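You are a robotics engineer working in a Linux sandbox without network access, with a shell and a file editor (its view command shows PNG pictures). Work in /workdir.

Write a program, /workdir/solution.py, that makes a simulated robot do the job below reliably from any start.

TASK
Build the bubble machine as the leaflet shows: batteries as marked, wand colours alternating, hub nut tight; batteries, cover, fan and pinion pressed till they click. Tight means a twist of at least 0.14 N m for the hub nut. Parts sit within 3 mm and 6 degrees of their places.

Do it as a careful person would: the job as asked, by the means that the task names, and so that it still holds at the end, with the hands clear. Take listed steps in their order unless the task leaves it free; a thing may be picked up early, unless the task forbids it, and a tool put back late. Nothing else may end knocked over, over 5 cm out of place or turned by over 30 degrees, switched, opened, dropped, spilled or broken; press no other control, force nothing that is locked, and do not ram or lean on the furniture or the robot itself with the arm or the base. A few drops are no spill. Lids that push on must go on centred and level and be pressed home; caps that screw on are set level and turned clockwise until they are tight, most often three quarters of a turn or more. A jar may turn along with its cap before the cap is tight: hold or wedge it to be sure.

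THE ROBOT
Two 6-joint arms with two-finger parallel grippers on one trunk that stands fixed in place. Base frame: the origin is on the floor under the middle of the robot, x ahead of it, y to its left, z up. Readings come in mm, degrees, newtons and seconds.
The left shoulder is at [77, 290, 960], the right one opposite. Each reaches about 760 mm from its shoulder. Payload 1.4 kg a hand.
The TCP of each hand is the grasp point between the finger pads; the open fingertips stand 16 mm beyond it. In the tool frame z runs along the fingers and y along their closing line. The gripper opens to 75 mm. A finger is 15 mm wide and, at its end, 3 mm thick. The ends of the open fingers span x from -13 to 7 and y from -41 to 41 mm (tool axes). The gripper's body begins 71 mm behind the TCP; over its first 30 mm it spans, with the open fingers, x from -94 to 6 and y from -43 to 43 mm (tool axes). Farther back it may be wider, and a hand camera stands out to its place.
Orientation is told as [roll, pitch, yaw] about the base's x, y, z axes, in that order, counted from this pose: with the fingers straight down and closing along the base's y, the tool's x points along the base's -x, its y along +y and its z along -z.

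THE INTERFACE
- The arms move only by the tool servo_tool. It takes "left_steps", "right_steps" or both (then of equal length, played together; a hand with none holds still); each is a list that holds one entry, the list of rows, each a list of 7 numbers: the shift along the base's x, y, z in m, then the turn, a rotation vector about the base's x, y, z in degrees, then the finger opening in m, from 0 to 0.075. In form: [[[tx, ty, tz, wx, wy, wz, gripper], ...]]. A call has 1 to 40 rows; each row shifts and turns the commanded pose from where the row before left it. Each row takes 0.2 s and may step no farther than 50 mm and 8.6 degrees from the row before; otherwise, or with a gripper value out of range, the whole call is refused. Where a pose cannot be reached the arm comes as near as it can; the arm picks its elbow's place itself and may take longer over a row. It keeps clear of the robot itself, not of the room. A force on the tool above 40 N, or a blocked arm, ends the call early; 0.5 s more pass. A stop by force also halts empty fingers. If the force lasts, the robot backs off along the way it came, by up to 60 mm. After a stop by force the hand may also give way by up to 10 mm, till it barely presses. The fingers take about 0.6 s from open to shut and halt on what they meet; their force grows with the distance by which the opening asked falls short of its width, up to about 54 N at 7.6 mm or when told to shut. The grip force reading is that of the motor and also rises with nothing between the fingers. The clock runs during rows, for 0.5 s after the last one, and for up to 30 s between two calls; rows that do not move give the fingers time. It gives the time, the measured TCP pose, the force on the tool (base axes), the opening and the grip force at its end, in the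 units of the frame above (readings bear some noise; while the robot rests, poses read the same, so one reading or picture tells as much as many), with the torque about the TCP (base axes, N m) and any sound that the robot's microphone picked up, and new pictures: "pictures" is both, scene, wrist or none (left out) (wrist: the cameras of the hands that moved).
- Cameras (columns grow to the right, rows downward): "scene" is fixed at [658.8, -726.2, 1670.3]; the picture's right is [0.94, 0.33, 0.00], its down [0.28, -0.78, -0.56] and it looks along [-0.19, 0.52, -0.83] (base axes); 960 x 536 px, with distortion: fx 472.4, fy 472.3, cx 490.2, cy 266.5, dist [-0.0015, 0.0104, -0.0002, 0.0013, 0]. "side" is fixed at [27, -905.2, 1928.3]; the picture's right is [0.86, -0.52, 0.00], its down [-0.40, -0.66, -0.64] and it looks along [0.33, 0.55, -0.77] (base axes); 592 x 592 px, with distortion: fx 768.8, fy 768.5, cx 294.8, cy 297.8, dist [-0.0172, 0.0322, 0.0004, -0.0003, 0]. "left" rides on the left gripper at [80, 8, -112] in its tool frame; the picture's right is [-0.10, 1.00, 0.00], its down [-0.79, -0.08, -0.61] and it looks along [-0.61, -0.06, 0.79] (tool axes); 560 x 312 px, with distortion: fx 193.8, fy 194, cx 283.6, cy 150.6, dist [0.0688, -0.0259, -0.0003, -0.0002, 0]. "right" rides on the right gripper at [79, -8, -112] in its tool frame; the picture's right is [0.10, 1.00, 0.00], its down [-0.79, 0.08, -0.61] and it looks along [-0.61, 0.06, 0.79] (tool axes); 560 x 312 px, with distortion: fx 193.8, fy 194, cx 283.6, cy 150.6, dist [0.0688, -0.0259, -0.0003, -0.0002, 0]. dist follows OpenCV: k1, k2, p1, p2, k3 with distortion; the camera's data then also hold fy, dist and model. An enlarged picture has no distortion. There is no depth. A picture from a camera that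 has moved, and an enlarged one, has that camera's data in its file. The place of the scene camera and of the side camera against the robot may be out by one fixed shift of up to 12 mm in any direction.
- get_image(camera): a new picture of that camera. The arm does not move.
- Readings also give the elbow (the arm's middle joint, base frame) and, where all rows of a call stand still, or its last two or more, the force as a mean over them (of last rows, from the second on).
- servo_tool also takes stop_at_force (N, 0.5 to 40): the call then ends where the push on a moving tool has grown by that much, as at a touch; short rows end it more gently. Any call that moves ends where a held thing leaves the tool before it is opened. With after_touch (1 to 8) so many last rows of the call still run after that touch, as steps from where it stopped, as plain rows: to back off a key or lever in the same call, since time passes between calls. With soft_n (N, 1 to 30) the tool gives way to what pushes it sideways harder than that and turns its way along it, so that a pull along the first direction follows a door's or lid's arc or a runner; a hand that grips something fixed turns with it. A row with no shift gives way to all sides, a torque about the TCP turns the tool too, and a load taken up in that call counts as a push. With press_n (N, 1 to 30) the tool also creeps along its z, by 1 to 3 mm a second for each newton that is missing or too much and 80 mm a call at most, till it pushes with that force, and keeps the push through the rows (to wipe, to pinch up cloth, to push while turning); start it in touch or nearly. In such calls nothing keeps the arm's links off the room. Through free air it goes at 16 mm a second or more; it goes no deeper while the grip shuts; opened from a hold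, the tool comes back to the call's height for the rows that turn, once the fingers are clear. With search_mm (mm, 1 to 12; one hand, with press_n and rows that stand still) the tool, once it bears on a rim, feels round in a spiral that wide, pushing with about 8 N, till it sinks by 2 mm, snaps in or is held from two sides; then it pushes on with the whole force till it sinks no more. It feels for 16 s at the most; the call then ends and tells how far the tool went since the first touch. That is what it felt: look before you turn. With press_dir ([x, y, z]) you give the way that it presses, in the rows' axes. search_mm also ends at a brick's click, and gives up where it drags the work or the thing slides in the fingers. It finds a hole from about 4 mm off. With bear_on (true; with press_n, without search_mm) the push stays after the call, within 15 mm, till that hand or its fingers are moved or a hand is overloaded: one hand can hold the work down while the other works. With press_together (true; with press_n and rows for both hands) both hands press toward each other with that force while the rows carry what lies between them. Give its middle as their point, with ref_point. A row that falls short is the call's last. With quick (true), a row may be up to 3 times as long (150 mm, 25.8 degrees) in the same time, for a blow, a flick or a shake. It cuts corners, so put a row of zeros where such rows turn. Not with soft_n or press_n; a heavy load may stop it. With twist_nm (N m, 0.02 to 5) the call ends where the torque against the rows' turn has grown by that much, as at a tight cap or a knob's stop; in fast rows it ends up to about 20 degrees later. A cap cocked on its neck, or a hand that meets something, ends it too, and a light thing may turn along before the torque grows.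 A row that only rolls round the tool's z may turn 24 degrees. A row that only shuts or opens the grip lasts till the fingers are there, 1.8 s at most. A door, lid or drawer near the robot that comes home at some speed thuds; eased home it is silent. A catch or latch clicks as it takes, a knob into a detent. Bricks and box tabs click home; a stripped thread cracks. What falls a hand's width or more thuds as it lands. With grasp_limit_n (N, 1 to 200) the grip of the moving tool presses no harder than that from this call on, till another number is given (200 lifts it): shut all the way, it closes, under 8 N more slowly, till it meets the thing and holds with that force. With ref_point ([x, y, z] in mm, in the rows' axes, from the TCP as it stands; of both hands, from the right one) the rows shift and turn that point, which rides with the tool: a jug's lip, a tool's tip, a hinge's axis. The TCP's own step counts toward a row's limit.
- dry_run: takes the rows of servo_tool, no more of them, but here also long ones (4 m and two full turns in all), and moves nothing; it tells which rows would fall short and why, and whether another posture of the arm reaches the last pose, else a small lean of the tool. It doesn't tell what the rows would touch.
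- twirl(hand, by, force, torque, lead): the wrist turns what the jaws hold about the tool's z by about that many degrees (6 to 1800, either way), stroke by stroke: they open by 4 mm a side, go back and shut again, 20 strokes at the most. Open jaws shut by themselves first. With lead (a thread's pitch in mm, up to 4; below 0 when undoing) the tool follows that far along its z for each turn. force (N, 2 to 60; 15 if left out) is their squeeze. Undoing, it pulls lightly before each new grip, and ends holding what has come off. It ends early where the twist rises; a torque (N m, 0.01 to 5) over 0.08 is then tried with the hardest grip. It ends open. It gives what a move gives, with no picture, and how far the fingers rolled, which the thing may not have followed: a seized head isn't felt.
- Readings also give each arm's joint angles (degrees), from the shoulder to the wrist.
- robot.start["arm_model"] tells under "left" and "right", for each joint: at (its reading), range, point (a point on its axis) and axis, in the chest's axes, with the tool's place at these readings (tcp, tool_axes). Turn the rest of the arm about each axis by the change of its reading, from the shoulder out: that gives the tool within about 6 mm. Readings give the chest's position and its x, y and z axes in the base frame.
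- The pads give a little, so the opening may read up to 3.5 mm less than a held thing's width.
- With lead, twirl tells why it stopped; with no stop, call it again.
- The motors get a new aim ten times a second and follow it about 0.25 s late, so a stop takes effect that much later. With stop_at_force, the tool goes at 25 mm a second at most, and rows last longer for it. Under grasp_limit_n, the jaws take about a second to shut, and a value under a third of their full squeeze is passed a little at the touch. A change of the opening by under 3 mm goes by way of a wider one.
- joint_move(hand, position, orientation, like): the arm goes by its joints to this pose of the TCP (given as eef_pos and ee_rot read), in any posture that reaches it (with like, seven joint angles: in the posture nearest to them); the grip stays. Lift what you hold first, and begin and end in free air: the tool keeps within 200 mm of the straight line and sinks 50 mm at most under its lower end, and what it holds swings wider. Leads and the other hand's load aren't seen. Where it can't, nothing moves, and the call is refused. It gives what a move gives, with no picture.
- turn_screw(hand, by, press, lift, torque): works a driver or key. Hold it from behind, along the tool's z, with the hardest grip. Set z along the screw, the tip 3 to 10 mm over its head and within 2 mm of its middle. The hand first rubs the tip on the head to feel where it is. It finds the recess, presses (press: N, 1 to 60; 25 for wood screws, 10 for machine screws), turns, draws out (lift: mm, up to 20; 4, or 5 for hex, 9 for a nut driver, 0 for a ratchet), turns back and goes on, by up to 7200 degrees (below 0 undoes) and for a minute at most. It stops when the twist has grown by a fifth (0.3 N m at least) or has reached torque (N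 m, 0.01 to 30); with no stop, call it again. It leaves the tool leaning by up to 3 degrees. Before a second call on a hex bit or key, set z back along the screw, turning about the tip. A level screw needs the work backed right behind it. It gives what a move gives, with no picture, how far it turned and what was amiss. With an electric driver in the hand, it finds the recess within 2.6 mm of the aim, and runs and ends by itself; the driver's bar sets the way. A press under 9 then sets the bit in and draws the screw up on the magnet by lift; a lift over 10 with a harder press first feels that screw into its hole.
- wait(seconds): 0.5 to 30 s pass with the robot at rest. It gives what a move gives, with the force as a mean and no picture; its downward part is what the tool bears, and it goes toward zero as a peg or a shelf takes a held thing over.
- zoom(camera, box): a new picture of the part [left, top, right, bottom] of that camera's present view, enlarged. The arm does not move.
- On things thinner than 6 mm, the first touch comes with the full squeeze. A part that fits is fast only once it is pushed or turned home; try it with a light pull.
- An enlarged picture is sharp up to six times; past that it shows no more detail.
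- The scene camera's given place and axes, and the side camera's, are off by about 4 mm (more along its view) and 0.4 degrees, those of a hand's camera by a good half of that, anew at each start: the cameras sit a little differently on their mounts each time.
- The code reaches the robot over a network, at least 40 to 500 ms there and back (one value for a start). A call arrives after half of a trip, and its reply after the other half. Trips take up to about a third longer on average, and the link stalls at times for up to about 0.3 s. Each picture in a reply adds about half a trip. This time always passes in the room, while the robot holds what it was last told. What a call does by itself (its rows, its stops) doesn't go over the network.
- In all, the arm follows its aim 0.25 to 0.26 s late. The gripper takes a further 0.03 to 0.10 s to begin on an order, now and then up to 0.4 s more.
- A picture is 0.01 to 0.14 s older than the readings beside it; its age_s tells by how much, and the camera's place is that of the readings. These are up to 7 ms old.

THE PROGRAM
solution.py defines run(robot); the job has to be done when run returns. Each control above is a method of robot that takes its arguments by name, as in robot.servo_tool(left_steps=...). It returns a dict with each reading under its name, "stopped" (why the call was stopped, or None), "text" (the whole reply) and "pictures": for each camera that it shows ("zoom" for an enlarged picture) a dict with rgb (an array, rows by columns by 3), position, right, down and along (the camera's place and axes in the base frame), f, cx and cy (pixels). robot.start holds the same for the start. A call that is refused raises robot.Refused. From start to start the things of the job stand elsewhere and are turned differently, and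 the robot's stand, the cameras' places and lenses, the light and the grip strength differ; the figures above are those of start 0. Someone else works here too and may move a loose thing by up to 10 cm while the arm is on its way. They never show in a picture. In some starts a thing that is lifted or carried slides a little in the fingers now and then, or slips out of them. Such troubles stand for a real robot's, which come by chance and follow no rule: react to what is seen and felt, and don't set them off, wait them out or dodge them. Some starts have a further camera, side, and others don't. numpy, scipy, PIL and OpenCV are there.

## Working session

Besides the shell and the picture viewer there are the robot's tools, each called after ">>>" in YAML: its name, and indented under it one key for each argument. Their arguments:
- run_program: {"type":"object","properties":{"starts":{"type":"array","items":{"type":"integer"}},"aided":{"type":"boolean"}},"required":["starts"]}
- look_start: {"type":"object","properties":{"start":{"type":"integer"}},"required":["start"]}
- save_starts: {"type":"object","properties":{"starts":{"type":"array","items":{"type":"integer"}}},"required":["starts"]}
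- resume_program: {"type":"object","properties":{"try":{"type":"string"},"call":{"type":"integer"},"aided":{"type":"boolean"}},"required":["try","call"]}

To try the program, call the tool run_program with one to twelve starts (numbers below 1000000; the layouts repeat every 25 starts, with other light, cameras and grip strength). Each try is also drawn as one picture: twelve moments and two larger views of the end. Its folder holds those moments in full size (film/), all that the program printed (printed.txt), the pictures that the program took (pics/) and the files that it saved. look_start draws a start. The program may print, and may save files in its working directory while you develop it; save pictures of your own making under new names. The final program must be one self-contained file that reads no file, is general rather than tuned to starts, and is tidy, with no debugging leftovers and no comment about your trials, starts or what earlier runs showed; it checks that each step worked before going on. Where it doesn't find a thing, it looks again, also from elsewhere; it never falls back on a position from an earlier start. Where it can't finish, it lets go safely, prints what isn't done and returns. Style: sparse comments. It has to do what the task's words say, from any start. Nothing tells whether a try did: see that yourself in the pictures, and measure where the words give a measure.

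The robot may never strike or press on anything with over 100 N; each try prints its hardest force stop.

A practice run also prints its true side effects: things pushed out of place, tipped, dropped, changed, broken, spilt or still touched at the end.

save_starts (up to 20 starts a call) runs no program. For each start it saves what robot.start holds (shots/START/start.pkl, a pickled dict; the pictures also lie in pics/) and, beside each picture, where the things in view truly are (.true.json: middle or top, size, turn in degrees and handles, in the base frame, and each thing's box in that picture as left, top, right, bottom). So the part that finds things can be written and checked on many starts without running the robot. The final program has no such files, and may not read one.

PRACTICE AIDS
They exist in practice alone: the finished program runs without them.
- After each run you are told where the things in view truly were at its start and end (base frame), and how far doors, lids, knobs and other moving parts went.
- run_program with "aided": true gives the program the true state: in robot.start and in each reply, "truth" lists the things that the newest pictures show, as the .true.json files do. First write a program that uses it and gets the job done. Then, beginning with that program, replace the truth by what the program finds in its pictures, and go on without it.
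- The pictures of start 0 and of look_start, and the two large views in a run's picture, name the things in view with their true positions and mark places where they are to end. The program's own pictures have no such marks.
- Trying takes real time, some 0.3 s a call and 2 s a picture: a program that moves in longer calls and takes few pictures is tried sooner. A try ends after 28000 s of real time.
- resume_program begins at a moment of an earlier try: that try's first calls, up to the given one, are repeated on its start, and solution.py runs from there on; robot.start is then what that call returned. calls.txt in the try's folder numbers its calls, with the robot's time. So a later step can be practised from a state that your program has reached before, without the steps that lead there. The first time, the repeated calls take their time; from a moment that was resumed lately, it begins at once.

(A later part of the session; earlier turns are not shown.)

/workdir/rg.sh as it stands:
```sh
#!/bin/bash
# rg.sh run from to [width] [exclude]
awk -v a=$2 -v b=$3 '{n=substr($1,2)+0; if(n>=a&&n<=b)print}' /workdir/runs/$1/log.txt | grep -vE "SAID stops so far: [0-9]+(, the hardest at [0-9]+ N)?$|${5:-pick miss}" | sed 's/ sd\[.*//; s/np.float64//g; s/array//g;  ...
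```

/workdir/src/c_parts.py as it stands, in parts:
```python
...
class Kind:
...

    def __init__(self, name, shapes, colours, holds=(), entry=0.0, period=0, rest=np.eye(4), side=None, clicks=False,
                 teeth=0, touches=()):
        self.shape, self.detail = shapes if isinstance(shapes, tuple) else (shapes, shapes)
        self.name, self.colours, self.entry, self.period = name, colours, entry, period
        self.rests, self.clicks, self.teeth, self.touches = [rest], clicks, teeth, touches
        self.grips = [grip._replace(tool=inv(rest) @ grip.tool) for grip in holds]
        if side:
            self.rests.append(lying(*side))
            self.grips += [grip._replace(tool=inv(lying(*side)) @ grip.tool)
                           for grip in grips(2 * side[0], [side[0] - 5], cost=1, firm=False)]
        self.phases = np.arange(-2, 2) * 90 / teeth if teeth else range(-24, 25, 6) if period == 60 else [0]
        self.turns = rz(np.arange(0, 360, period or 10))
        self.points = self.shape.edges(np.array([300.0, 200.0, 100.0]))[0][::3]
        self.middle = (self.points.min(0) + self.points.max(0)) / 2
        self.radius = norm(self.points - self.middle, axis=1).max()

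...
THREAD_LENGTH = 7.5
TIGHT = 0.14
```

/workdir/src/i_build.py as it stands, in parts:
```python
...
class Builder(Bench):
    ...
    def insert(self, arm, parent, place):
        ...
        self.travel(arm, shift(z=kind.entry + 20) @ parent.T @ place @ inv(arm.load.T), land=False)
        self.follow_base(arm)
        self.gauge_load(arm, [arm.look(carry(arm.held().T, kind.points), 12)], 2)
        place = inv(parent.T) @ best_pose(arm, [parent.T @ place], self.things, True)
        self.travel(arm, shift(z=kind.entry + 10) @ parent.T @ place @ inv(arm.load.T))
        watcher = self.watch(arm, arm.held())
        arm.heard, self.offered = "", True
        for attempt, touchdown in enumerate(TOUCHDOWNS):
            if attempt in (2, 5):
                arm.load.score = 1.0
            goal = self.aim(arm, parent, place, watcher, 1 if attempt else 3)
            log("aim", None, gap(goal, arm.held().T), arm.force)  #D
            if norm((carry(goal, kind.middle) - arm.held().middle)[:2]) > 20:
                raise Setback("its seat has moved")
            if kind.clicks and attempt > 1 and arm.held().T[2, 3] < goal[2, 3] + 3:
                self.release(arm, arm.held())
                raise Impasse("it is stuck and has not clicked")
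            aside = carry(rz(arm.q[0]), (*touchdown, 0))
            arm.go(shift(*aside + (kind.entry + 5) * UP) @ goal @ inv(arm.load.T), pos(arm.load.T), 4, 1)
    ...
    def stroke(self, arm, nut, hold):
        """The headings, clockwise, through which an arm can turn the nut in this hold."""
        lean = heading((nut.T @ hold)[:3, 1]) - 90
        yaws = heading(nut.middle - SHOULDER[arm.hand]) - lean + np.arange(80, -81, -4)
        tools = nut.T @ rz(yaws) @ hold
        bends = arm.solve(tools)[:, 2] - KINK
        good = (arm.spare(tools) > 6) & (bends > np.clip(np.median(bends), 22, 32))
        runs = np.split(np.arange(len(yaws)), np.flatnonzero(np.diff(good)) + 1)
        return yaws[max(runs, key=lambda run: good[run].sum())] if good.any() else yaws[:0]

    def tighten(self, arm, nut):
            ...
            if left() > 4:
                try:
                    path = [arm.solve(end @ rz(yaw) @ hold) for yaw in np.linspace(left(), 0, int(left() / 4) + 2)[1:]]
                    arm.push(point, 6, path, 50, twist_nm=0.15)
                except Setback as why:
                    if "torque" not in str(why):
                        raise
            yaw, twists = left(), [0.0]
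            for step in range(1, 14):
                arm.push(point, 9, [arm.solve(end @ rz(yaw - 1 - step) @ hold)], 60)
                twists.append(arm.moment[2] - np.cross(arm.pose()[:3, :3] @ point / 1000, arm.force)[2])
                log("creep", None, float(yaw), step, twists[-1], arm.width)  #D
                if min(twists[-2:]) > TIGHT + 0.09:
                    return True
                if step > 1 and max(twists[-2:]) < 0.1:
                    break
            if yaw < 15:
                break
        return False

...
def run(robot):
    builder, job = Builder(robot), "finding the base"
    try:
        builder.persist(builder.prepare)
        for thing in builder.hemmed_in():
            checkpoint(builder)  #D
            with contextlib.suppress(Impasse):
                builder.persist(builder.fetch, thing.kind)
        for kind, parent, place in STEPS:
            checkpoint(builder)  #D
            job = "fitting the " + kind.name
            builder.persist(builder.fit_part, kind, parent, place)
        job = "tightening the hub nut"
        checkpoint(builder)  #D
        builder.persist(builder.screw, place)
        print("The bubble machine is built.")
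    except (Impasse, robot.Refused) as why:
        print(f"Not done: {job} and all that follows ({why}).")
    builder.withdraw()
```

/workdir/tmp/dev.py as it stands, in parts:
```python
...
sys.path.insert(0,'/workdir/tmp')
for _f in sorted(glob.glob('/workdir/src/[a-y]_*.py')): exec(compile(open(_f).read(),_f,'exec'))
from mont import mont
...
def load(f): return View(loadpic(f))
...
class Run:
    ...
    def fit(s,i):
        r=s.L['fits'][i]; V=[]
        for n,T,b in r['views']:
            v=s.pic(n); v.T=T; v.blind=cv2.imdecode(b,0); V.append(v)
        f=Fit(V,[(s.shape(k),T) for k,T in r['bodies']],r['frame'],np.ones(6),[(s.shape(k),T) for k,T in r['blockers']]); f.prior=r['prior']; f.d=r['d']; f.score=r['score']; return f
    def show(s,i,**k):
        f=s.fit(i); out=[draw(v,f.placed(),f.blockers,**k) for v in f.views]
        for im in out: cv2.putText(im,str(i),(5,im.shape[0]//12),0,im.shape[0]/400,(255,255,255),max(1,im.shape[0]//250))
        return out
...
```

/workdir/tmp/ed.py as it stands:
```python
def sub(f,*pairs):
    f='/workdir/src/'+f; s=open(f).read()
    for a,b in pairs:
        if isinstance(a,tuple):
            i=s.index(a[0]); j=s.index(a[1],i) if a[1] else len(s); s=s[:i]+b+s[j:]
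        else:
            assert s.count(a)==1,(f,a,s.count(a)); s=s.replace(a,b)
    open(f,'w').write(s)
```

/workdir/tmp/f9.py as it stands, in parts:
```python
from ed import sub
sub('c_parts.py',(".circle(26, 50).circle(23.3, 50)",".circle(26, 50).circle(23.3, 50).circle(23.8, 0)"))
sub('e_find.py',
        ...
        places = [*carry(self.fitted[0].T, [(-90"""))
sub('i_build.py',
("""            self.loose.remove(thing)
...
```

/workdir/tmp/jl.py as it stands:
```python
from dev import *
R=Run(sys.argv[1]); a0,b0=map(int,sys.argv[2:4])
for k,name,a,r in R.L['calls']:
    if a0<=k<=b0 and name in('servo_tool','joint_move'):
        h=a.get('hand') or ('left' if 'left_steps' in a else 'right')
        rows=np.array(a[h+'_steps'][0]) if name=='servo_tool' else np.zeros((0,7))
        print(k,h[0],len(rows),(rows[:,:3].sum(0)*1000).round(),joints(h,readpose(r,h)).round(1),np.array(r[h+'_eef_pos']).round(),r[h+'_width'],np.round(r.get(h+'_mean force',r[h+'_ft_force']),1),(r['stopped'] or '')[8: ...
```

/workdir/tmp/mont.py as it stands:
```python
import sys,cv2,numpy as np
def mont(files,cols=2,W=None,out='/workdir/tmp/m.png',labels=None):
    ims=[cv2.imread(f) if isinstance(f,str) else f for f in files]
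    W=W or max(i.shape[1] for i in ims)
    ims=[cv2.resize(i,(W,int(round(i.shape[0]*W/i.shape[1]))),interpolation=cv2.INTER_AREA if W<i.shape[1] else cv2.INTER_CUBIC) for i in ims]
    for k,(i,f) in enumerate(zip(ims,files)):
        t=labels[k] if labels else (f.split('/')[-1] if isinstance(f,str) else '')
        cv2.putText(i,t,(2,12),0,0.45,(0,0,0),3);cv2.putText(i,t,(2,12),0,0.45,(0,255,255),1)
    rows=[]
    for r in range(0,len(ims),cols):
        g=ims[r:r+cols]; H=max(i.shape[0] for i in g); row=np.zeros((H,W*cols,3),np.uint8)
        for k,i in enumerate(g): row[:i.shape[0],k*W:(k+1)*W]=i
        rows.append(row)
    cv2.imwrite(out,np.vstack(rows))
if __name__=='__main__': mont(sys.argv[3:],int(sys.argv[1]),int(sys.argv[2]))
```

```bash
cd /workdir && python sm.py '028_*' 900; grep -h "SAID" runs/028*/log.txt | sed 's/^[^]]*] //' | sed 's/[0-9.]\+/N/g' | cut -c1-200 | sort | uniq -c | sort -rn | head -20
```

```text
20: .....|233 pinion:l p ok .........|633 pink:r px2 ok .|736 yellow:r R(1.7,-0,0.55) .|814 hub nut:r ok sx14 ok |
21: FETCH fan 15.28 ....|220 fan motor:lr .....|422 large gear: DRAG .........|785 pink:r !803 the grip missed .|849 hub nut:r ok sx14 ok |
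22: ...|158 gear motor:lr .....|353 fan duct:lr ....|535 hub: DRAG ......|775 pink:r gone hub nut !781 not where was .|821 hub nut:r !827 not where was |832 hub nut:r !847 the grip missed |854 hub nut:r ok sx14 ok |
23: ..|131 cover:lr ..|219 fan motor:lr .|275 pinion:l p ok |330 fan:lr ...|466 large gear:l gone large gear !468 something has been mo |472 large gear:l !475 not where was .|521 small gear:lr .........|880 hub nut:r ok sx14 ok |
24: .....|231 pinion:l !236 not where was ...........|654 yellow:r px2 ok ..|801 hub nut:r ok sx14 ok |
51: ..................|711 pink:rl .|773 hub nut:r ok sx14 ok |
53: ......|292 fan:l !296 not where was ...........|706 yellow:rl .|773 pink:rr .|838 hub nut:r ok sx14 ok |
60: gone foam wick .|110 battery:l gone battery !113 something has been mo |114 battery: !114 out of reach .......|359 fan duct:lr ..........|763 pink:rr .|824 hub nut:r ok sx14 ok |
64: ...................|777 hub nut:r ok sx14 ok |
93: FETCH fan 11.08 ............|527 hub: DRAG ....|688 yellow:r px2 ok .|789 pink:rr .|850 hub nut:r ok s !907 the arm cannot go the sx13 ok |
    139 SAID stopped in row N (right hand): the torque grew by the amount asked; the commanded pose is now the measured one
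     50 SAID heard: snap
      2 SAID stopped in row N (right hand): the held thing left the tool; the commanded pose is now the measured one
      1 SAID right hand out of reach, approached as far as the arm can: row N (row N: joint N at its end (N is at the shoulder); short by N mm and N degrees)
```

View /workdir/runs/028_start22/film.png

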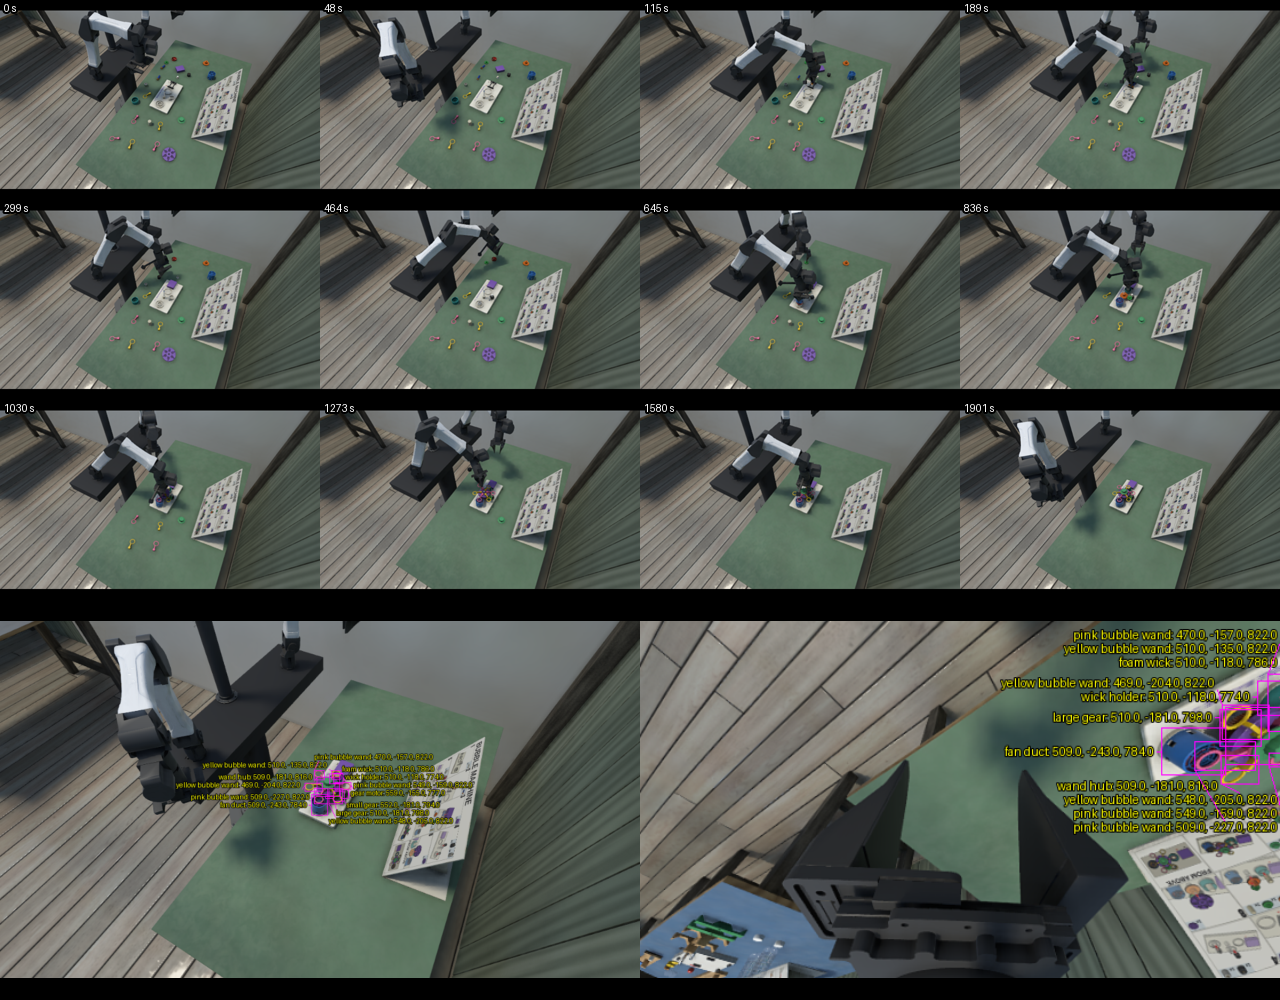

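```bash
cd /workdir && ./rg.sh 028_start21 785 812 190 'slots|wheel' | tail -n +4 | head -30; echo; ./rg.sh 028_start22 832 855 190 'slots|wheel' | head -30; echo; ./rg.sh 028_start93 895 925 230 'slots|wheel|creep' | head -30; grep -h "left the tool" runs/028*/log.txt; grep -l "left the tool" runs/028*/log.txt
```

```text
785 PLAN pink wand [('right', 32.4, (21.6), ([0., 69., 49., 27., -13., -24.]), ([11., 28., 105., 22., 27., 44.]))]
788 locate right 4 #463 0.57 n179 d[0.5 -1.9 1.2 -0.3 -0.2 -0.14]
789 measure pink wand #464 0.80 n312 d[0.3 -0.0 -0.6 -0.0 0.7 -0.23]
789 pick miss [6.0 -2.3 -120.3] [-3.6 -0.1 -0.86]
791 measure pink wand #465 0.74 n390 d[-1.3 0.7 -0.5 -0.1 0.2 0.34]
791 pick miss [1.1 0.6 -10.5] [-1.9 -0.5 0.9]
793 measure pink wand #466 0.74 n380 d[-0.2 0.8 -0.1 0.0 0.1 0.03]
793 pick miss [2.1 0.6 -0.2] [-2.3 -0.4 -0.1]
794 pick miss [0.4 -0.7 -0.2] [-0.5 -0.2 0.7]
795 measure pink wand #467 0.76 n426 d[0.5 -0.0 0.1 0.0 0. 0.32]
795 pick miss [1.1 -0.8 -0.1] [-0.5 -0.2 0.7]
796 pick miss [-1.4 -0.0 2.3] [1. 0.8 0. ]
797 pick miss [1.6 0.0 3.1] [4.9 0.6 -1.7]
798 pick miss [1.4 -0.2 2.5] [-0.5 0.6 -1.1]
799 pick miss [1.3 -0.2 2.3] [-0.6 -0.1 -0.9]
800 pick miss [1.3 -0.0 2.1] [0.1 -0.7 0.4]
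802 SAID stopped in row 2 (right hand): the held thing left the tool; the commanded pose is now the measured one
803 gripped 0.0 32.4 [1.9 -0.0 0.27]
803 SETBACK the grip missed
806 base #468 0.50 n2313 d[-0.2 -0.2 0. 0. -0. -0.08]
809 locate right 4 #469 0.61 n554 d[0.3 -1.4 0.3 -0.2 -0.2 0.01]
810 PLAN pink wand [('right', 32.4, (21.1), ([1., 72., 43., 30., -14., -24.]), ([11., 28., 105., 22., 27., 44.]))]
812 locate right 4 #470 0.56 n260 d[0.2 0.0 -0.2 -0.1 -0.2 -0.16]

832 PLAN hub nut [('right', 30, (9.8), ([1., 70., 47., 25., 5., 9.]), ([16., 23., 107., 12., -3., -3.]))]
834 locate right 4 #519 0.58 n127 d[0.4 1.1 -1.1 0.0 -0.2 0.01]
835 measure hub nut #520 0.75 n210 d[-0.4 -0.2 0.4 0.0 -0.0 0. ]
835 pick miss [1.1 -1.9 -65.0] [-2.4 -0.3 0. ]
837 measure hub nut #521 0.73 n209 d[-1.1 -0.8 -0.7 -0.1 0.1 -0. ]
837 pick miss [-0.9 -0.8 -21.0] [0.7 0.3 1. ]
839 measure hub nut #522 0.74 n209 d[-0.3 0.2 0.1 0.0 0.0 0. ]
839 pick miss [-0.7 0.5 -4. ] [-2.3 -0.2 0.5]
840 pick miss [0.0 -0.3 1.9] [2.5 0. 0.4]
841 pick miss [0.3 0.1 1.6] [3.3 -0.6 -0.1]
842 pick miss [0.5 0.2 1.7] [1.4 0.4 -0.2]
843 pick miss [0.5 -0.1 1.5] [5.4 0. -1. ]
844 measure hub nut #523 0.67 n193 d[0.7 0.5 1.7 0.0 -0.0 0. ]
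844 pick miss [1.2 0.4 3.3 ] [5.4 0. -1. ]
845 pick miss [0.0 0.3 -0.1] [-2. 0.8 -0.4]
846 SAID stopped in row 2 (right hand): the held thing left the tool; the commanded pose is now the measured one
847 gripped 0.0 30 [0.5 -0.1 0.23]
847 SETBACK the grip missed
850 base #524 0.67 n350 d[0.1 -0.5 -0. -0. 0. 0.08]
853 locate right 4 #525 0.53 n662 d[-0.0 -1.2 1.9 -0.8 -0.5 -0.33]
854 PLAN hub nut [('right', 30, (8.8), ([1., 69., 48., 30., 4., 10.]), ([15., 27., 101., 19., 2., 6.]))]

896 locate right 2 #595 0.74 n208 d[0.9 -0.1 0.1 -0.2 0.1 -0. ]
898 STROKE 28.5 38
899 locate right 1 #596 0.77 n195 d[0.9 0.2 0.0 -0.0 -0.0 -0. ]
900 SAID stopped in row 6 (right hand): the torque grew by the amount asked; the commanded pose is now the measured one
906 SAID right hand out of reach, approached as far as the arm can: row 1 (row 1: joint 4 at its end (1 is at the shoulder); short by 20.0 mm and 1.0 degrees)
907 SETBACK the arm cannot go there
910 base #597 0.49 n1719 d[1.1 0.0 -0. 0. -0. 0.57]
914 base #598 0.40 n1029 d[-1.6 -0.3 -0.7 0.5 0.0 0.27]
915 locate right 4 #599 0.45 n225 d[-1.2 -1.3 -1.4 0.5 0.1 0.05]
915 locate right 1 #601 0.38 n1027 d[-0.0 0.0 0.3 0.0 0.0 -0.07]
915 locate right 9 #602 0.38 n1027 d[-0.0 0.0 0.3 0.0 0.0 -0.09]
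916 locate right 4 #603 0.73 n210 d[-0.1 0.5 -0.2 -0.2 -0.2 0. ]
918 locate right 2 #604 0.75 n209 d[-0.3 0.0 -0.7 0. 0.0 0. ]
923 STROKE 28.3 40
924 locate right 1 #605 0.75 n200 d[-0.1 -0.0 0.2 0.0 -0.0 0. ]
925 SAID stopped in row 6 (right hand): the torque grew by the amount asked; the commanded pose is now the measured one
[802 1151s] SAID stopped in row 2 (right hand): the held thing left the tool; the commanded pose is now the measured one
[846 1330s] SAID stopped in row 2 (right hand): the held thing left the tool; the commanded pose is now the measured one
runs/028_start21/log.txt
runs/028_start22/log.txt
```

```bash
cd /workdir && ./rg.sh 028_start93 898 908 230 'slots|wheel' | head -30; cd tmp && python jl.py 028_start93 897 909 | cut -c1-260
```

```text
898 STROKE 28.5 38
899 locate right 1 #596 0.77 n195 d[0.9 0.2 0.0 -0.0 -0.0 -0. ]
900 SAID stopped in row 6 (right hand): the torque grew by the amount asked; the commanded pose is now the measured one
901 creep 138.5 1 0.0 28.50
902 creep 138.5 2 0.0 28.30
904 creep -0.4 1 0.0 28.50
905 creep -0.4 2 0.0 28.50
906 SAID right hand out of reach, approached as far as the arm can: row 1 (row 1: joint 4 at its end (1 is at the shoulder); short by 20.0 mm and 1.0 degrees)
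907 SETBACK the arm cannot go there
897 r 2 [ 3.  1. -4.] [16.4 60.1 40.2 82.8 24.5 85.7] [ 516. -136.  864.] 41.8 [-2.1 -0.9 -0.7] 
898 r 2 [0. 0. 0.] [16.4 60.3 39.8 82.9 24.4 85.7] [ 517. -136.  863.] 28.5 [-2.3 -0.6 -0. ] 
900 r 40 [-16.   1. -20.] [16.5 53.1 53.9 70.  23.3 70.8] [ 514. -136.  861.] 28.5 [-5.4 -0.3 -4.6] in row 6 
901 r 3 [-21. -10. -37.] [16.8 53.4 53.3 70.7 22.3 69.4] [ 512. -137.  860.] 28.5 [-3.5 -1.4  6.8] 
902 r 3 [ 6. -4. -1.] [16.5 53.3 53.6 70.1 22.1 68. ] [ 512. -140.  860.] 28.3 [-0.8 -0.4  9.4] 
903 r 37 [ 2. 17. 17.] [ 23.6  62.9  34.9  84.8 -23.3 -72.1] [ 512. -133.  864.] 28.5 [-2.1 -2.2  3.5] 
904 r 3 [-4.  2. -5.] [ 23.7  62.6  35.6  84.6 -23.6 -73.9] [ 512. -132.  864.] 28.5 [-0.2 -1.   5.9] 
905 r 3 [0. 0. 0.] [ 23.7  63.1  34.5  85.4 -23.8 -75. ] [ 513. -132.  864.] 28.5 [-1.3 -1.8  5.2] 
906 r 3 [16. -2. 29.] [ 23.7  67.1  29.1  90.  -23.9 -75.3] [ 507. -135.  855.] 28.5 [-2.4 -3.1  0. ] 
907 r 0 [0. 0. 0.] [ 23.5  59.   39.   79.4 -23.8 -75.3] [ 527. -127.  878.] 28.5 [5.5 2.7 5.5] 
908 r 3 [26. 11. 17.] [ 23.5  60.   40.5  80.7 -23.7 -75.6] [ 516. -133.  864.] 28.5 [-3.7 -2.5 -6.2] 
909 r 2 [0. 0. 0.] [ 23.4  59.5  41.2  79.6 -23.7 -75.3] [ 518. -132.  864.] 36.5 [-2.1 -1.2 -2.4] 
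```

```bash
cd /workdir/tmp && cat > q5.py <<'E'
from dev import *
ims=[]
R=Run('028_start21')
for i in (467,469,471): ims+=R.show(i,k=2,crop=2.2)[:1]
R=Run('028_start22')
for i in (523,525,527): ims+=R.show(i,k=2,crop=2.2)[:1]
mont(ims,3,420)
E
python q5.py
```

```text
(no output)
```

View /workdir/tmp/m.png

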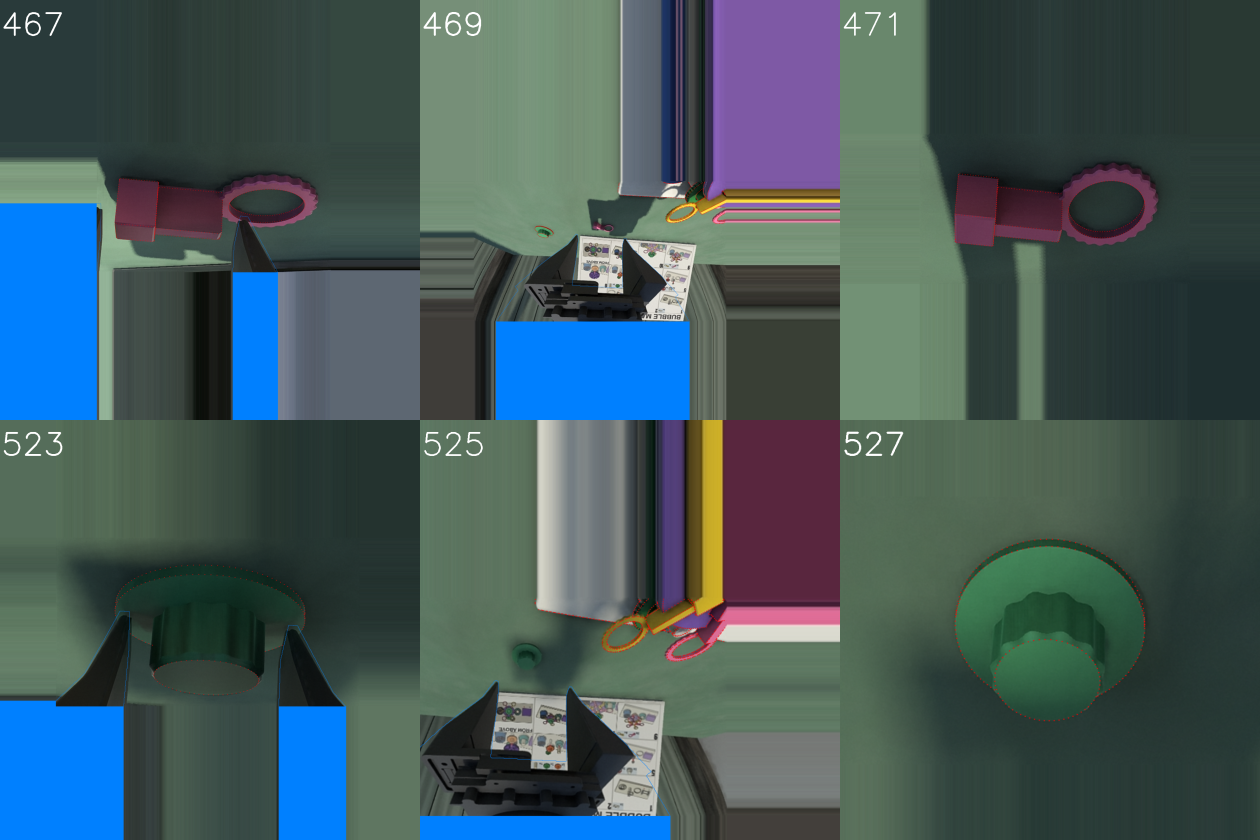

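```bash
cd /workdir && for d in runs/028_*; do echo "$(basename $d) snaps $(grep -c 'heard: snap' $d/log.txt) twist $(grep creep $d/log.txt | tail -4 | awk '{printf "%s ", $6}') $(grep 'RESULT hub nut' $d/log.txt | tail -1 | cut -d'#' -f1 | cut -d']' -f2-)"; done; cd tmp && cat > q5.py <<'E'
from dev import *
ims=[]
for n in (20,21,22,23,24):
    R=Run(f'028_start{n}')
    i=[i for i,r in enumerate(R.L['fits']) if r['tag']=='RESULT' and r['bodies'][0][0][0]=='battery'][-1]
    f=R.fit(i)
    v=f.views[-1]; im=np.ascontiguousarray(v.rgb[:,:,::-1]); cv2.putText(im,str(n),(5,30),0,1,(0,0,255),2); ims.append(im)
    i=[i for i,r in enumerate(R.L['fits']) if r['tag']=='locate' and len(r['views'])==2][5]
    ims.append(np.ascontiguousarray(R.fit(i).views[1].rgb[:,:,::-1]))
mont(ims,4,480)
E
python q5.py
```

```text
028_start20 snaps 5 twist 0.15 0.20 0.24 0.26   RESULT hub nut [-0.41  0.24 -0.14  0.13 -0.28  0.01] 
028_start21 snaps 5 twist 0.22 0.23 0.36 0.42   RESULT hub nut [ 0.04 -0.09  0.23  0.02 -0.52 -0.  ] 
028_start22 snaps 5 twist 0.27 0.20 0.39 0.42   RESULT hub nut [ 0.27  0.26  0.1   0.17 -0.52 -0.  ] 
028_start23 snaps 5 twist 0.20 0.23 0.26 0.27   RESULT hub nut [-0.31  0.15 -0.02  0.08 -0.43  0.  ] 
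028_start24 snaps 5 twist 0.26 0.23 0.39 0.52   RESULT hub nut [-0.55  0.34  0.04 -0.32 -0.36  0.  ] 
028_start51 snaps 5 twist 0.04 0.20 0.25 0.27   RESULT hub nut [-0.86 -0.16 -0.29  2.37 -2.75 -0.  ] 
028_start53 snaps 5 twist 0.27 0.20 0.37 0.48   RESULT hub nut [-0.96  0.27  0.01 -0.1  -0.08 -0.  ] 
028_start60 snaps 5 twist 0.06 0.21 0.26 0.26   RESULT hub nut [-0.17 -0.33  0.12  0.61 -0.47 -0.  ] 
028_start64 snaps 5 twist 0.20 0.21 0.24 0.28   RESULT hub nut [ 0.47  0.18  0.15  0.2  -0.14 -0.  ] 
028_start93 snaps 5 twist 0.04 0.09 0.24 0.26   RESULT hub nut [-0.24 -0.33  0.02 -0.01 -0.1   0.  ] 
```

View /workdir/tmp/m.png

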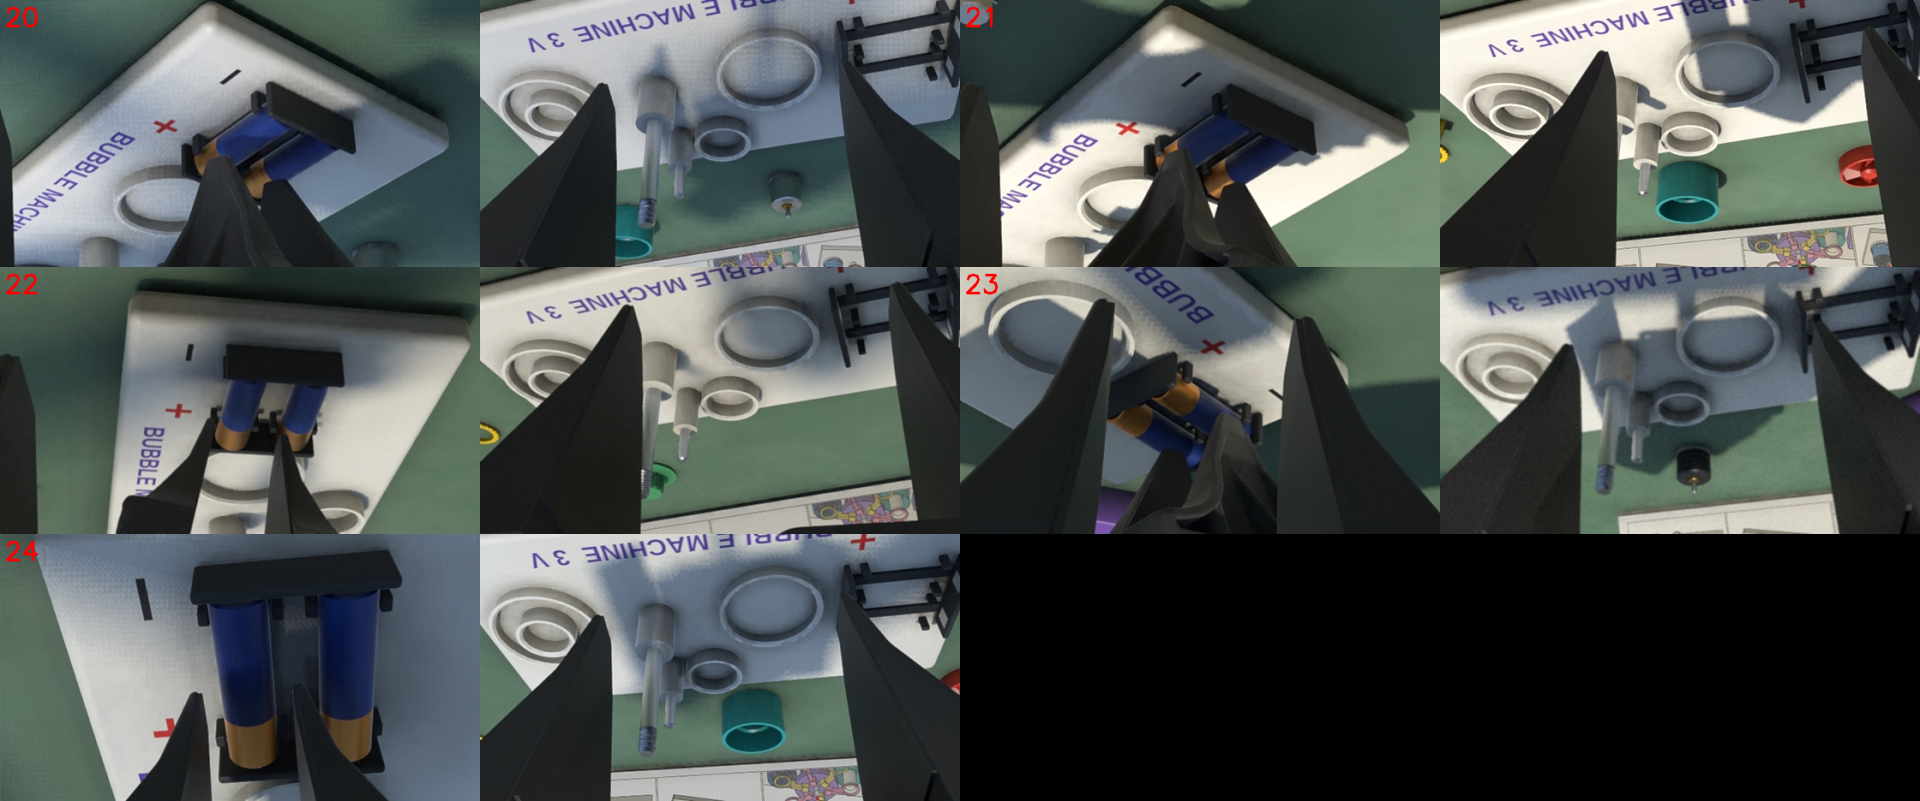

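```bash
cd /workdir && for n in 24 21 53; do grep -E "creep|STROKE|torque grew" runs/028_start$n/log.txt | tail -9 | cut -c1-70; echo; done; echo max per run; for d in runs/0[12]*; do grep creep $d/log.txt 2>/dev/null | awk '{if($6>m)m=$6} END{if(m)printf "%s ", m}'; done; echo; grep -l crack runs/*/log.txt; echo "largest reading before the last stroke:"; for d in runs/02[3-8]*; do awk '/STROKE/{if(c>m)m=c; c=0} /creep/{if($6>c)c=$6} END{if(m)printf "%s ", m}' $d/log.txt; done
```

```text
[1044 1724s] SAID stopped in row 17 (right hand): the torque grew by t
[1045 1725s] creep 100.58 1 0.19 28.70
[1046 1726s] creep 100.58 2 0.22 28.70
[1047 1728s] creep 100.58 3 0.22 28.70
[1048 1729s] creep 100.58 4 0.21 28.70
[1049 1730s] creep 100.58 5 0.26 28.70
[1050 1731s] creep 100.58 6 0.23 28.70
[1051 1733s] creep 100.58 7 0.39 28.70
[1052 1734s] creep 100.58 8 0.52 28.70

[1123 1730s] creep 113.88 8 0.18 29.00
[1124 1731s] creep 113.88 9 0.20 28.70
[1125 1732s] creep 113.88 10 0.21 28.70
[1126 1734s] creep 113.88 11 0.19 28.70
[1127 1735s] creep 113.88 12 0.22 28.70
[1128 1736s] creep 113.88 13 0.23 28.70
[1129 1738s] SAID stopped in row 8 (right hand): the torque grew by th
[1130 1739s] creep 83.17 1 0.36 28.40
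[1131 1741s] creep 83.17 2 0.42 28.40

[1096 1877s] creep 157.18 2 0.02 28.50
[1097 1880s] SAID stopped in row 5 (right hand): the torque grew by th
[1098 1881s] creep 138.27 1 0.00 28.50
[1099 1882s] creep 138.27 2 -0.01 28.50
[1100 1886s] SAID stopped in row 15 (right hand): the torque grew by t
[1101 1888s] creep 85.00 1 0.27 28.20
[1102 1889s] creep 85.00 2 0.20 28.20
[1103 1891s] creep 85.00 3 0.37 28.20
[1104 1892s] creep 85.00 4 0.48 28.20

max per run
9.85] 0.06 0.27 0.36 0.46 0.47 0.39 0.42 0.54 0.41 0.45 0.26 0.30 0.25 0.28 0.27 0.28 0.42 0.36 0.51 0.54 0.40 0.24 0.45 0.25 0.26 0.24 0.26 0.27 0.51 0.25 0.45 0.26 0.41 0.27 0.29 0.28 0.52 0.27 0.51 0.40 0.26 0.42 0.42 0.27 0.52 0.27 0.48 0.26 0.28 0.26 
largest reading before the last stroke:
0.07 0.09 0.10 0.12 0.10 0.10 0.09 0.09 0.09 0.09 0.10 0.08 0.08 0.08 0.10 0.08 0.10 0.07 0.08 0.13 0.17 0.11 0.09 0.11 0.09 0.07 0.08 0.08 0.11 0.08 0.11 0.10 0.07 0.08 0.09 0.09 0.09 0.10 0.08 0.08 0.09 0.09 
```

```bash
cd /workdir && for d in runs/02[578]*; do awk -v n=$(basename $d) '/STROKE/{p=s; s=""} /creep/{ if($5==1) s=s" |"int($4)":"; s=s" "int($6*100+0.5)} END{if(s!="")print substr(n,10), "prev", p, " LAST", s}' $d/log.txt; done | cut -c1-230
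```

```text
34 prev  |21: 3 7 |0: 5 7  LAST  |105: 10 21 24 19 23 23
36 prev  |38: -2 1 |0: 4 3  LAST  |157: 3 6 |91: 19 12 16 18 18 19 25 22 22 20 22 21 22 |67: 32 45
39 prev  |0: 8 5  LAST  |110: 16 24 20 23 20 22 24 25
40 prev  |0: 5 2  LAST  |125: 17 17 21 17 18 20 25 18 20 22 24 26
50 prev  |0: 3 1  LAST  |74: 21 22 24 24
52 prev  |0: 8 7  LAST  |13: 15 14 20 20 17 24 21 23 22 25 13 25 26
56 prev  |55: 3  LAST  |94: 7 27 25
6 prev  |50: 17  LAST  |95: 10 39 51
54 prev  |0: 4 3  LAST  |101: 14 20 21 22 22 20 19 25 24
55 prev  |146: 1 6 |129: 6 3 |0: 2 0  LAST  |81: 18 24 45
58 prev  |140: 3 5 |118: 4 6 |0: 6 2  LAST  |152: 7 2 |141: 5 5 |102: 18 17 21 23 26
59 prev  |0: 5 4  LAST  |79: 41 41
61 prev  |154: 4 3 |0: 4 4  LAST  |153: 6 6 |88: 20 19 14 11 21 19 19 22 23 26 27
62 prev  |0: 7 7  LAST  |73: 20 23 29
63 prev  |1: 7 0  LAST  |45: 22 16 22 22 22 28 23
66 prev  |20: 5 9 |0: 4 4  LAST  |154: 6 5 |109: 16 14 14 17 18 20 26 22 25 21 23 22 25 |91: 20 44 52
67 prev  |0: 8 5  LAST  |76: 17 27 22 24 24
69 prev  |141: 1 6 |0: 4 1  LAST  |69: 23 42 51
82 prev  |131: 6 8 |0: 10 10 7  LAST  |135: 25 20 27 8 21 21 23 22 22 25 40
20 prev  |1: 6 7  LAST  |74: 13 15 20 24 26
21 prev  |154: 3 2 |0: 8 1  LAST  |156: 0 1 |113: 12 13 15 16 14 18 18 18 20 21 19 22 23 |83: 36 42
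22 prev  |136: 1 2 |0: 4 2  LAST  |157: 5 1 |90: 16 17 22 23 19 21 19 24 19 21 20 21 27 |63: 20 39 42
23 prev  |0: 8 6  LAST  |155: 3 3 |124: 13 14 16 14 20 16 17 15 19 22 24 21 20 |104: 23 26 27
24 prev  |29: 4 4 |0: 3 3  LAST  |100: 19 22 22 21 26 23 39 52
51 prev  |156: 3 10 |0: 6 1  LAST  |157: 2 4 |83: 20 25 27
53 prev  |156: 3 6 |0: 7 4  LAST  |157: 6 2 |138: 0 0 |85: 27 20 37 48
60 prev  |0: 1 6  LAST  |100: 21 26 26
64 prev  |155: 0 4 |140: 4 1 |0: 4 2  LAST  |114: 18 22 16 24 22 22 24 20 21 24 28
93 prev  |134: 4 7 |0: 1 6  LAST  |54: 4 9 |35: 24 26
```

```bash
cd /workdir/tmp && cat > e_2.py <<'E'
from ed import sub
sub('i_build.py',
('np.clip(np.median(bends), 22, 32)','np.clip(np.median(bends), 22, 38)'),
('''            for step in range(1, 14):
''','''            for step in range(1, int(np.clip(yaw + 6, 10, 40))):
'''),
('''                if min(twists[-2:]) > TIGHT + 0.09:
''','''                if twists[-1] > TIGHT + 0.19 or np.mean(twists[-8:]) > TIGHT + 0.12:  # joint friction shows in the reading
'''),
('''    except (Impasse, robot.Refused) as why:
''','''    except Exception as why:
'''),
('''            if attempt in (2, 5):
                arm.load.score = 1.0
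''','''            if attempt in (2, 5):
                arm.load.score = 1.0  # calls for a wide search of its place in the hand
'''))
sub('c_parts.py',('TIGHT = 0.14','TIGHT = 0.14  # N m'))
E
python e_2.py && cd .. && sed -i 's/^        print(f"Not done: {job} and all that follows ({why}).")$/        log(traceback.format_exc())  #D\n&/' src/i_build.py && tail -24 src/i_build.py && head -5 runs/028_start20/calls.txt | cut -c1-300
cat > mkfinal.py <<'E'
import glob,re,ast,collections
src=''.join(open(f).read()+'\n\n' for f in sorted(glob.glob('/workdir/src/[a-y]_*.py')))
src='\n'.join(l for l in src.split('\n') if not l.rstrip().endswith('#D'))
src=re.sub(r'\n{4,}','\n\n\n',src).rstrip()+'\n'
open('/workdir/tmp/final.py','w').write(src)
tree=ast.parse(src)
used=collections.Counter()
for n in ast.walk(tree):
    if isinstance(n,ast.Name) and isinstance(n.ctx,ast.Load): used[n.id]+=1
    if isinstance(n,ast.Attribute) and isinstance(n.ctx,ast.Load): used[n.attr]+=1
for n in ast.walk(tree):
    name=n.name if isinstance(n,(ast.FunctionDef,ast.ClassDef)) else n.id if isinstance(n,ast.Name) else n.attr if isinstance(n,ast.Attribute) else None
    if name and not used[name] and name not in('_','__init__','run'): print('unused',name,n.lineno)
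    if isinstance(n,ast.FunctionDef):
        loads={m.id for m in ast.walk(n) if isinstance(m,ast.Name) and isinstance(m.ctx,ast.Load)}
        for x in [a.arg for a in n.args.args]+[m.id for m in ast.walk(n) if isinstance(m,ast.Name)]:
            if x not in loads and x not in('_','self'): print('unused local',n.name,x)
print(len(src.split('\n')),'lines; over 130:',[(i+1,len(l)) for i,l in enumerate(src.split('\n')) if len(l)>130])
print('suspicious:',re.findall(r'.*(?:[^.]\blog\(|checkpoint|open\(|pickle|truth|traceback).*',src))
E
python mkfinal.py
```

```text
                self.recover()
                self.park(arm)


def run(robot):
    builder, job = Builder(robot), "finding the base"
    try:
        builder.persist(builder.prepare)
        for thing in builder.hemmed_in():
            checkpoint(builder)  #D
            with contextlib.suppress(Impasse):
                builder.persist(builder.fetch, thing.kind)
        for kind, parent, place in STEPS:
            checkpoint(builder)  #D
            job = "fitting the " + kind.name
            builder.persist(builder.fit_part, kind, parent, place)
        job = "tightening the hub nut"
        checkpoint(builder)  #D
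        builder.persist(builder.screw, place)
        print("The bubble machine is built.")
    except Exception as why:
        log(traceback.format_exc())  #D
        print(f"Not done: {job} and all that follows ({why}).")
    builder.withdraw()
1 3.1 s servo_tool
2 6.4 s servo_tool
3 6.8 s get_image
4 8.0 s zoom
5 9.0 s zoom
unused KINDS 450
2156 lines; over 130: [(1039, 131), (1391, 131), (1395, 131), (1519, 141), (1577, 132), (1620, 133), (1796, 132), (1799, 137)]
suspicious: []
```

```bash
cd /workdir && for f in src/[a-y]_*.py; do awk -v f=$(basename $f) 'length>120 && !/#D$/{print f":"NR":"$0}' $f; done
```

```text
c_parts.py:40:    shapes = tuple(Shape().tube(26.5, 1.1, top).solid(25.5, 0, 50).circle(23.3, 50).circle(23.8, 0) for top in (49.2, 49.6))
c_parts.py:126:        self.grips = [grip._replace(cost=grip.cost + 2 * (grip.width == failed.width and norm(gap(grip.tool, failed.tool)) < 14))
c_parts.py:151:GEAR_MOTOR = Kind("gear motor", motor_shape(14, 36), ["plain"], grips(28, (11.5, 14, 17)) + SHAFT_GRIPS, 9, side=(14, 12))
c_parts.py:160:LARGE_GEAR = Kind("large gear", gear_shapes(52, 11, 26, 4.3), ["orange", "copper"], grips(22, (11, 15)) + tip_grips(22, 18),
c_parts.py:177:         (COVER, BASE, shift(0, 128, 0.4) @ rz(90)), (GEAR_MOTOR, BASE, shift(49.45, 25.2)), (FAN_MOTOR, BASE, shift(0, -62)),
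e_find.py:116:        _, _, stats, centres = cv2.connectedComponentsWithStats(cv2.morphologyEx(mask, cv2.MORPH_CLOSE, np.ones((3, 3))))
e_find.py:158:                       [200, 200, 8, 6, 6, 6], tensors=[tensor]).search(110 * scale, keep=2, cell=1.5 * scale, widths=(2, 1))
e_find.py:165:                fit = Fit(views, [(kind.shape, shift(*step) @ thing.T)], shift(*thing.middle + step), [10, 10, 10, 15, 15, 15],
e_find.py:176:        if all(norm((thing.middle - other.middle)[:2]) > 0.5 * (thing.kind.radius + other.kind.radius) for other in kept):
f_arm.py:91:        return abs(thing.kind.shape.distance(carry(inv(thing.T) @ self.pose(), pads))).min(1).max() < 2.5 or thing.kind is HUB
f_arm.py:171:        self.note(self.robot.joint_move(hand=self.hand, position=pos(self.command).tolist(), orientation=turn.tolist(), like=like))
f_arm.py:203:        paces = [norm(steps[:, :3], axis=1) / 24, norm(steps[:, 3:], axis=1) / 5, abs(np.diff(path, axis=0))[:, :4].max(1) / 3.5]
f_arm.py:252:                                           for x in (finger_section(z)[0], 7) for y in (0.7, finger_section(z)[1] + 0.5)]))
g_plan.py:32:        """Makes sure that the cheapest turn of a grip leaves the hand and its view clear; tells whether that was known."""
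g_plan.py:121:    routes = [route(thing.kind, [here, Station(thing.kind, T, arms, things)], arms) for T in resting_poses(thing, things, area)]
g_plan.py:159:            hooks += [(cost + 3 * rank, arm, T) for cost, T in hook(arm, carry(thing.T @ turned, touch), spin, thing, things)]
h_bench.py:79:        """Measures where a hand is among these things and puts its views right; doubt is about how many mm it is off."""
h_bench.py:81:        blockers = [each.held().body for each in self.arms if each.load] + [each.body for each in self.wheel if each not in things]
h_bench.py:85:            fit = Fit(views, [thing.body for thing in things], shift(*pos(arm.pose())), np.repeat((doubt, doubt / 5), 3), blockers)
h_bench.py:128:            wrong = sum(shares[name][rows, columns] for name in {"purple", "navy", "pink", "yellow"} - {*wand.kind.colours})
h_bench.py:155:        """Notes where the fixed cameras show the machine; tells how far it has been shifted, or None if it is hidden."""
h_bench.py:186:        for yaw, lean, distance in ((0, 10, 290), (35, 15, 240), (-30, 10, 240), (0, 30, 260), (15, 0, 260), (-15, 20, 250)):
h_bench.py:216:            return 2 * (unit(eye - thing.middle) @ sight) ** 2 + norm(eye - thing.middle) / 300 + 2 * hidden(points, eye, self.fitted).mean()
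h_bench.py:218:        poses = [arm.facing(thing.middle, *how) for how in itertools.product(range(-120, 121, 15), (8, 22), (290, 340, 400))]
h_bench.py:224:            if self.room(arm, poses[k]) > 20 and self.apart(arm, np.linspace(arm.q, arm.solve(poses[k]), 12)[1:]) > ELBOW_ROOM:
h_bench.py:260:        refuted = sum(each.kind is thing.kind and norm(each.middle - thing.middle) < 8 and each.T[:3, 2] @ thing.T[:3, 2] > 0.9
h_bench.py:270:                if sum(shares[name][inside] for name in thing.kind.colours).mean() < 0.15 < 0.6 < shares["table"][inside].mean():
h_bench.py:274:        found = [thing for thing in spot(view, self.missing(), sure, toppled) if thing.score > 0.16 and self.credible(thing)]
h_bench.py:276:        things = [each for each in self.loose if each in sure] + distinct([each for each in self.loose if each not in sure] + found)
h_bench.py:277:        self.loose = [each for kind, n in wanted.items() for each in [thing for thing in things if thing.kind is kind][:n]]
h_bench.py:300:        self.travel(arm, arm.facing(point, heading(way), np.interp(norm(way[:2]), (380, 680), (0, 32)), 250, 0.25), opening=75.0)
h_bench.py:319:        self.loose += [each for each in rummage(views[1:], kind, point, self.things) if each.score > 0.3 and self.credible(each)][:1]
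i_build.py:8:TOUCHDOWNS = ((-1.2, 0), (-2.6, 0), (-0.3, 0), (-1.8, 0), (-1.5, 1), (-1.5, -1), (-3.8, 0), (0.8, 0), (-1, 0.6), (-2, -0.6))
i_build.py:150:            starts = [np.r_[depth * arm.mount[:3, 2] * (1, 0, 1), 0, tilt, 0] for depth in (-6, 0, 6) for tilt in range(-21, 22, 7)]
i_build.py:154:            if slid.score > max(1.25 * fit.score, fit.score + 0.1, 0.28) and arm.between_pads(Thing(arm.load.kind, slid.placed()[0][1])):
i_build.py:362:                if twists[-1] > TIGHT + 0.19 or np.mean(twists[-8:]) > TIGHT + 0.12:  # joint friction shows in the reading
i_build.py:377:        arm, grip = max(itertools.product(self.arms, NUT.grips), key=lambda way: len(self.stroke(way[0], nut, way[1].tool))
i_build.py:404:            arm.follow(arm.glide([arm.solve(nut.T @ shift(z=2) @ rz(-yaw) @ hold) for yaw in np.linspace(back, 0, 24)]), rest=2)
i_build.py:439:        plans = [(plan(thing, seat, self.arms, machine + [each for each in loose if each is not thing], self.area), thing)
```

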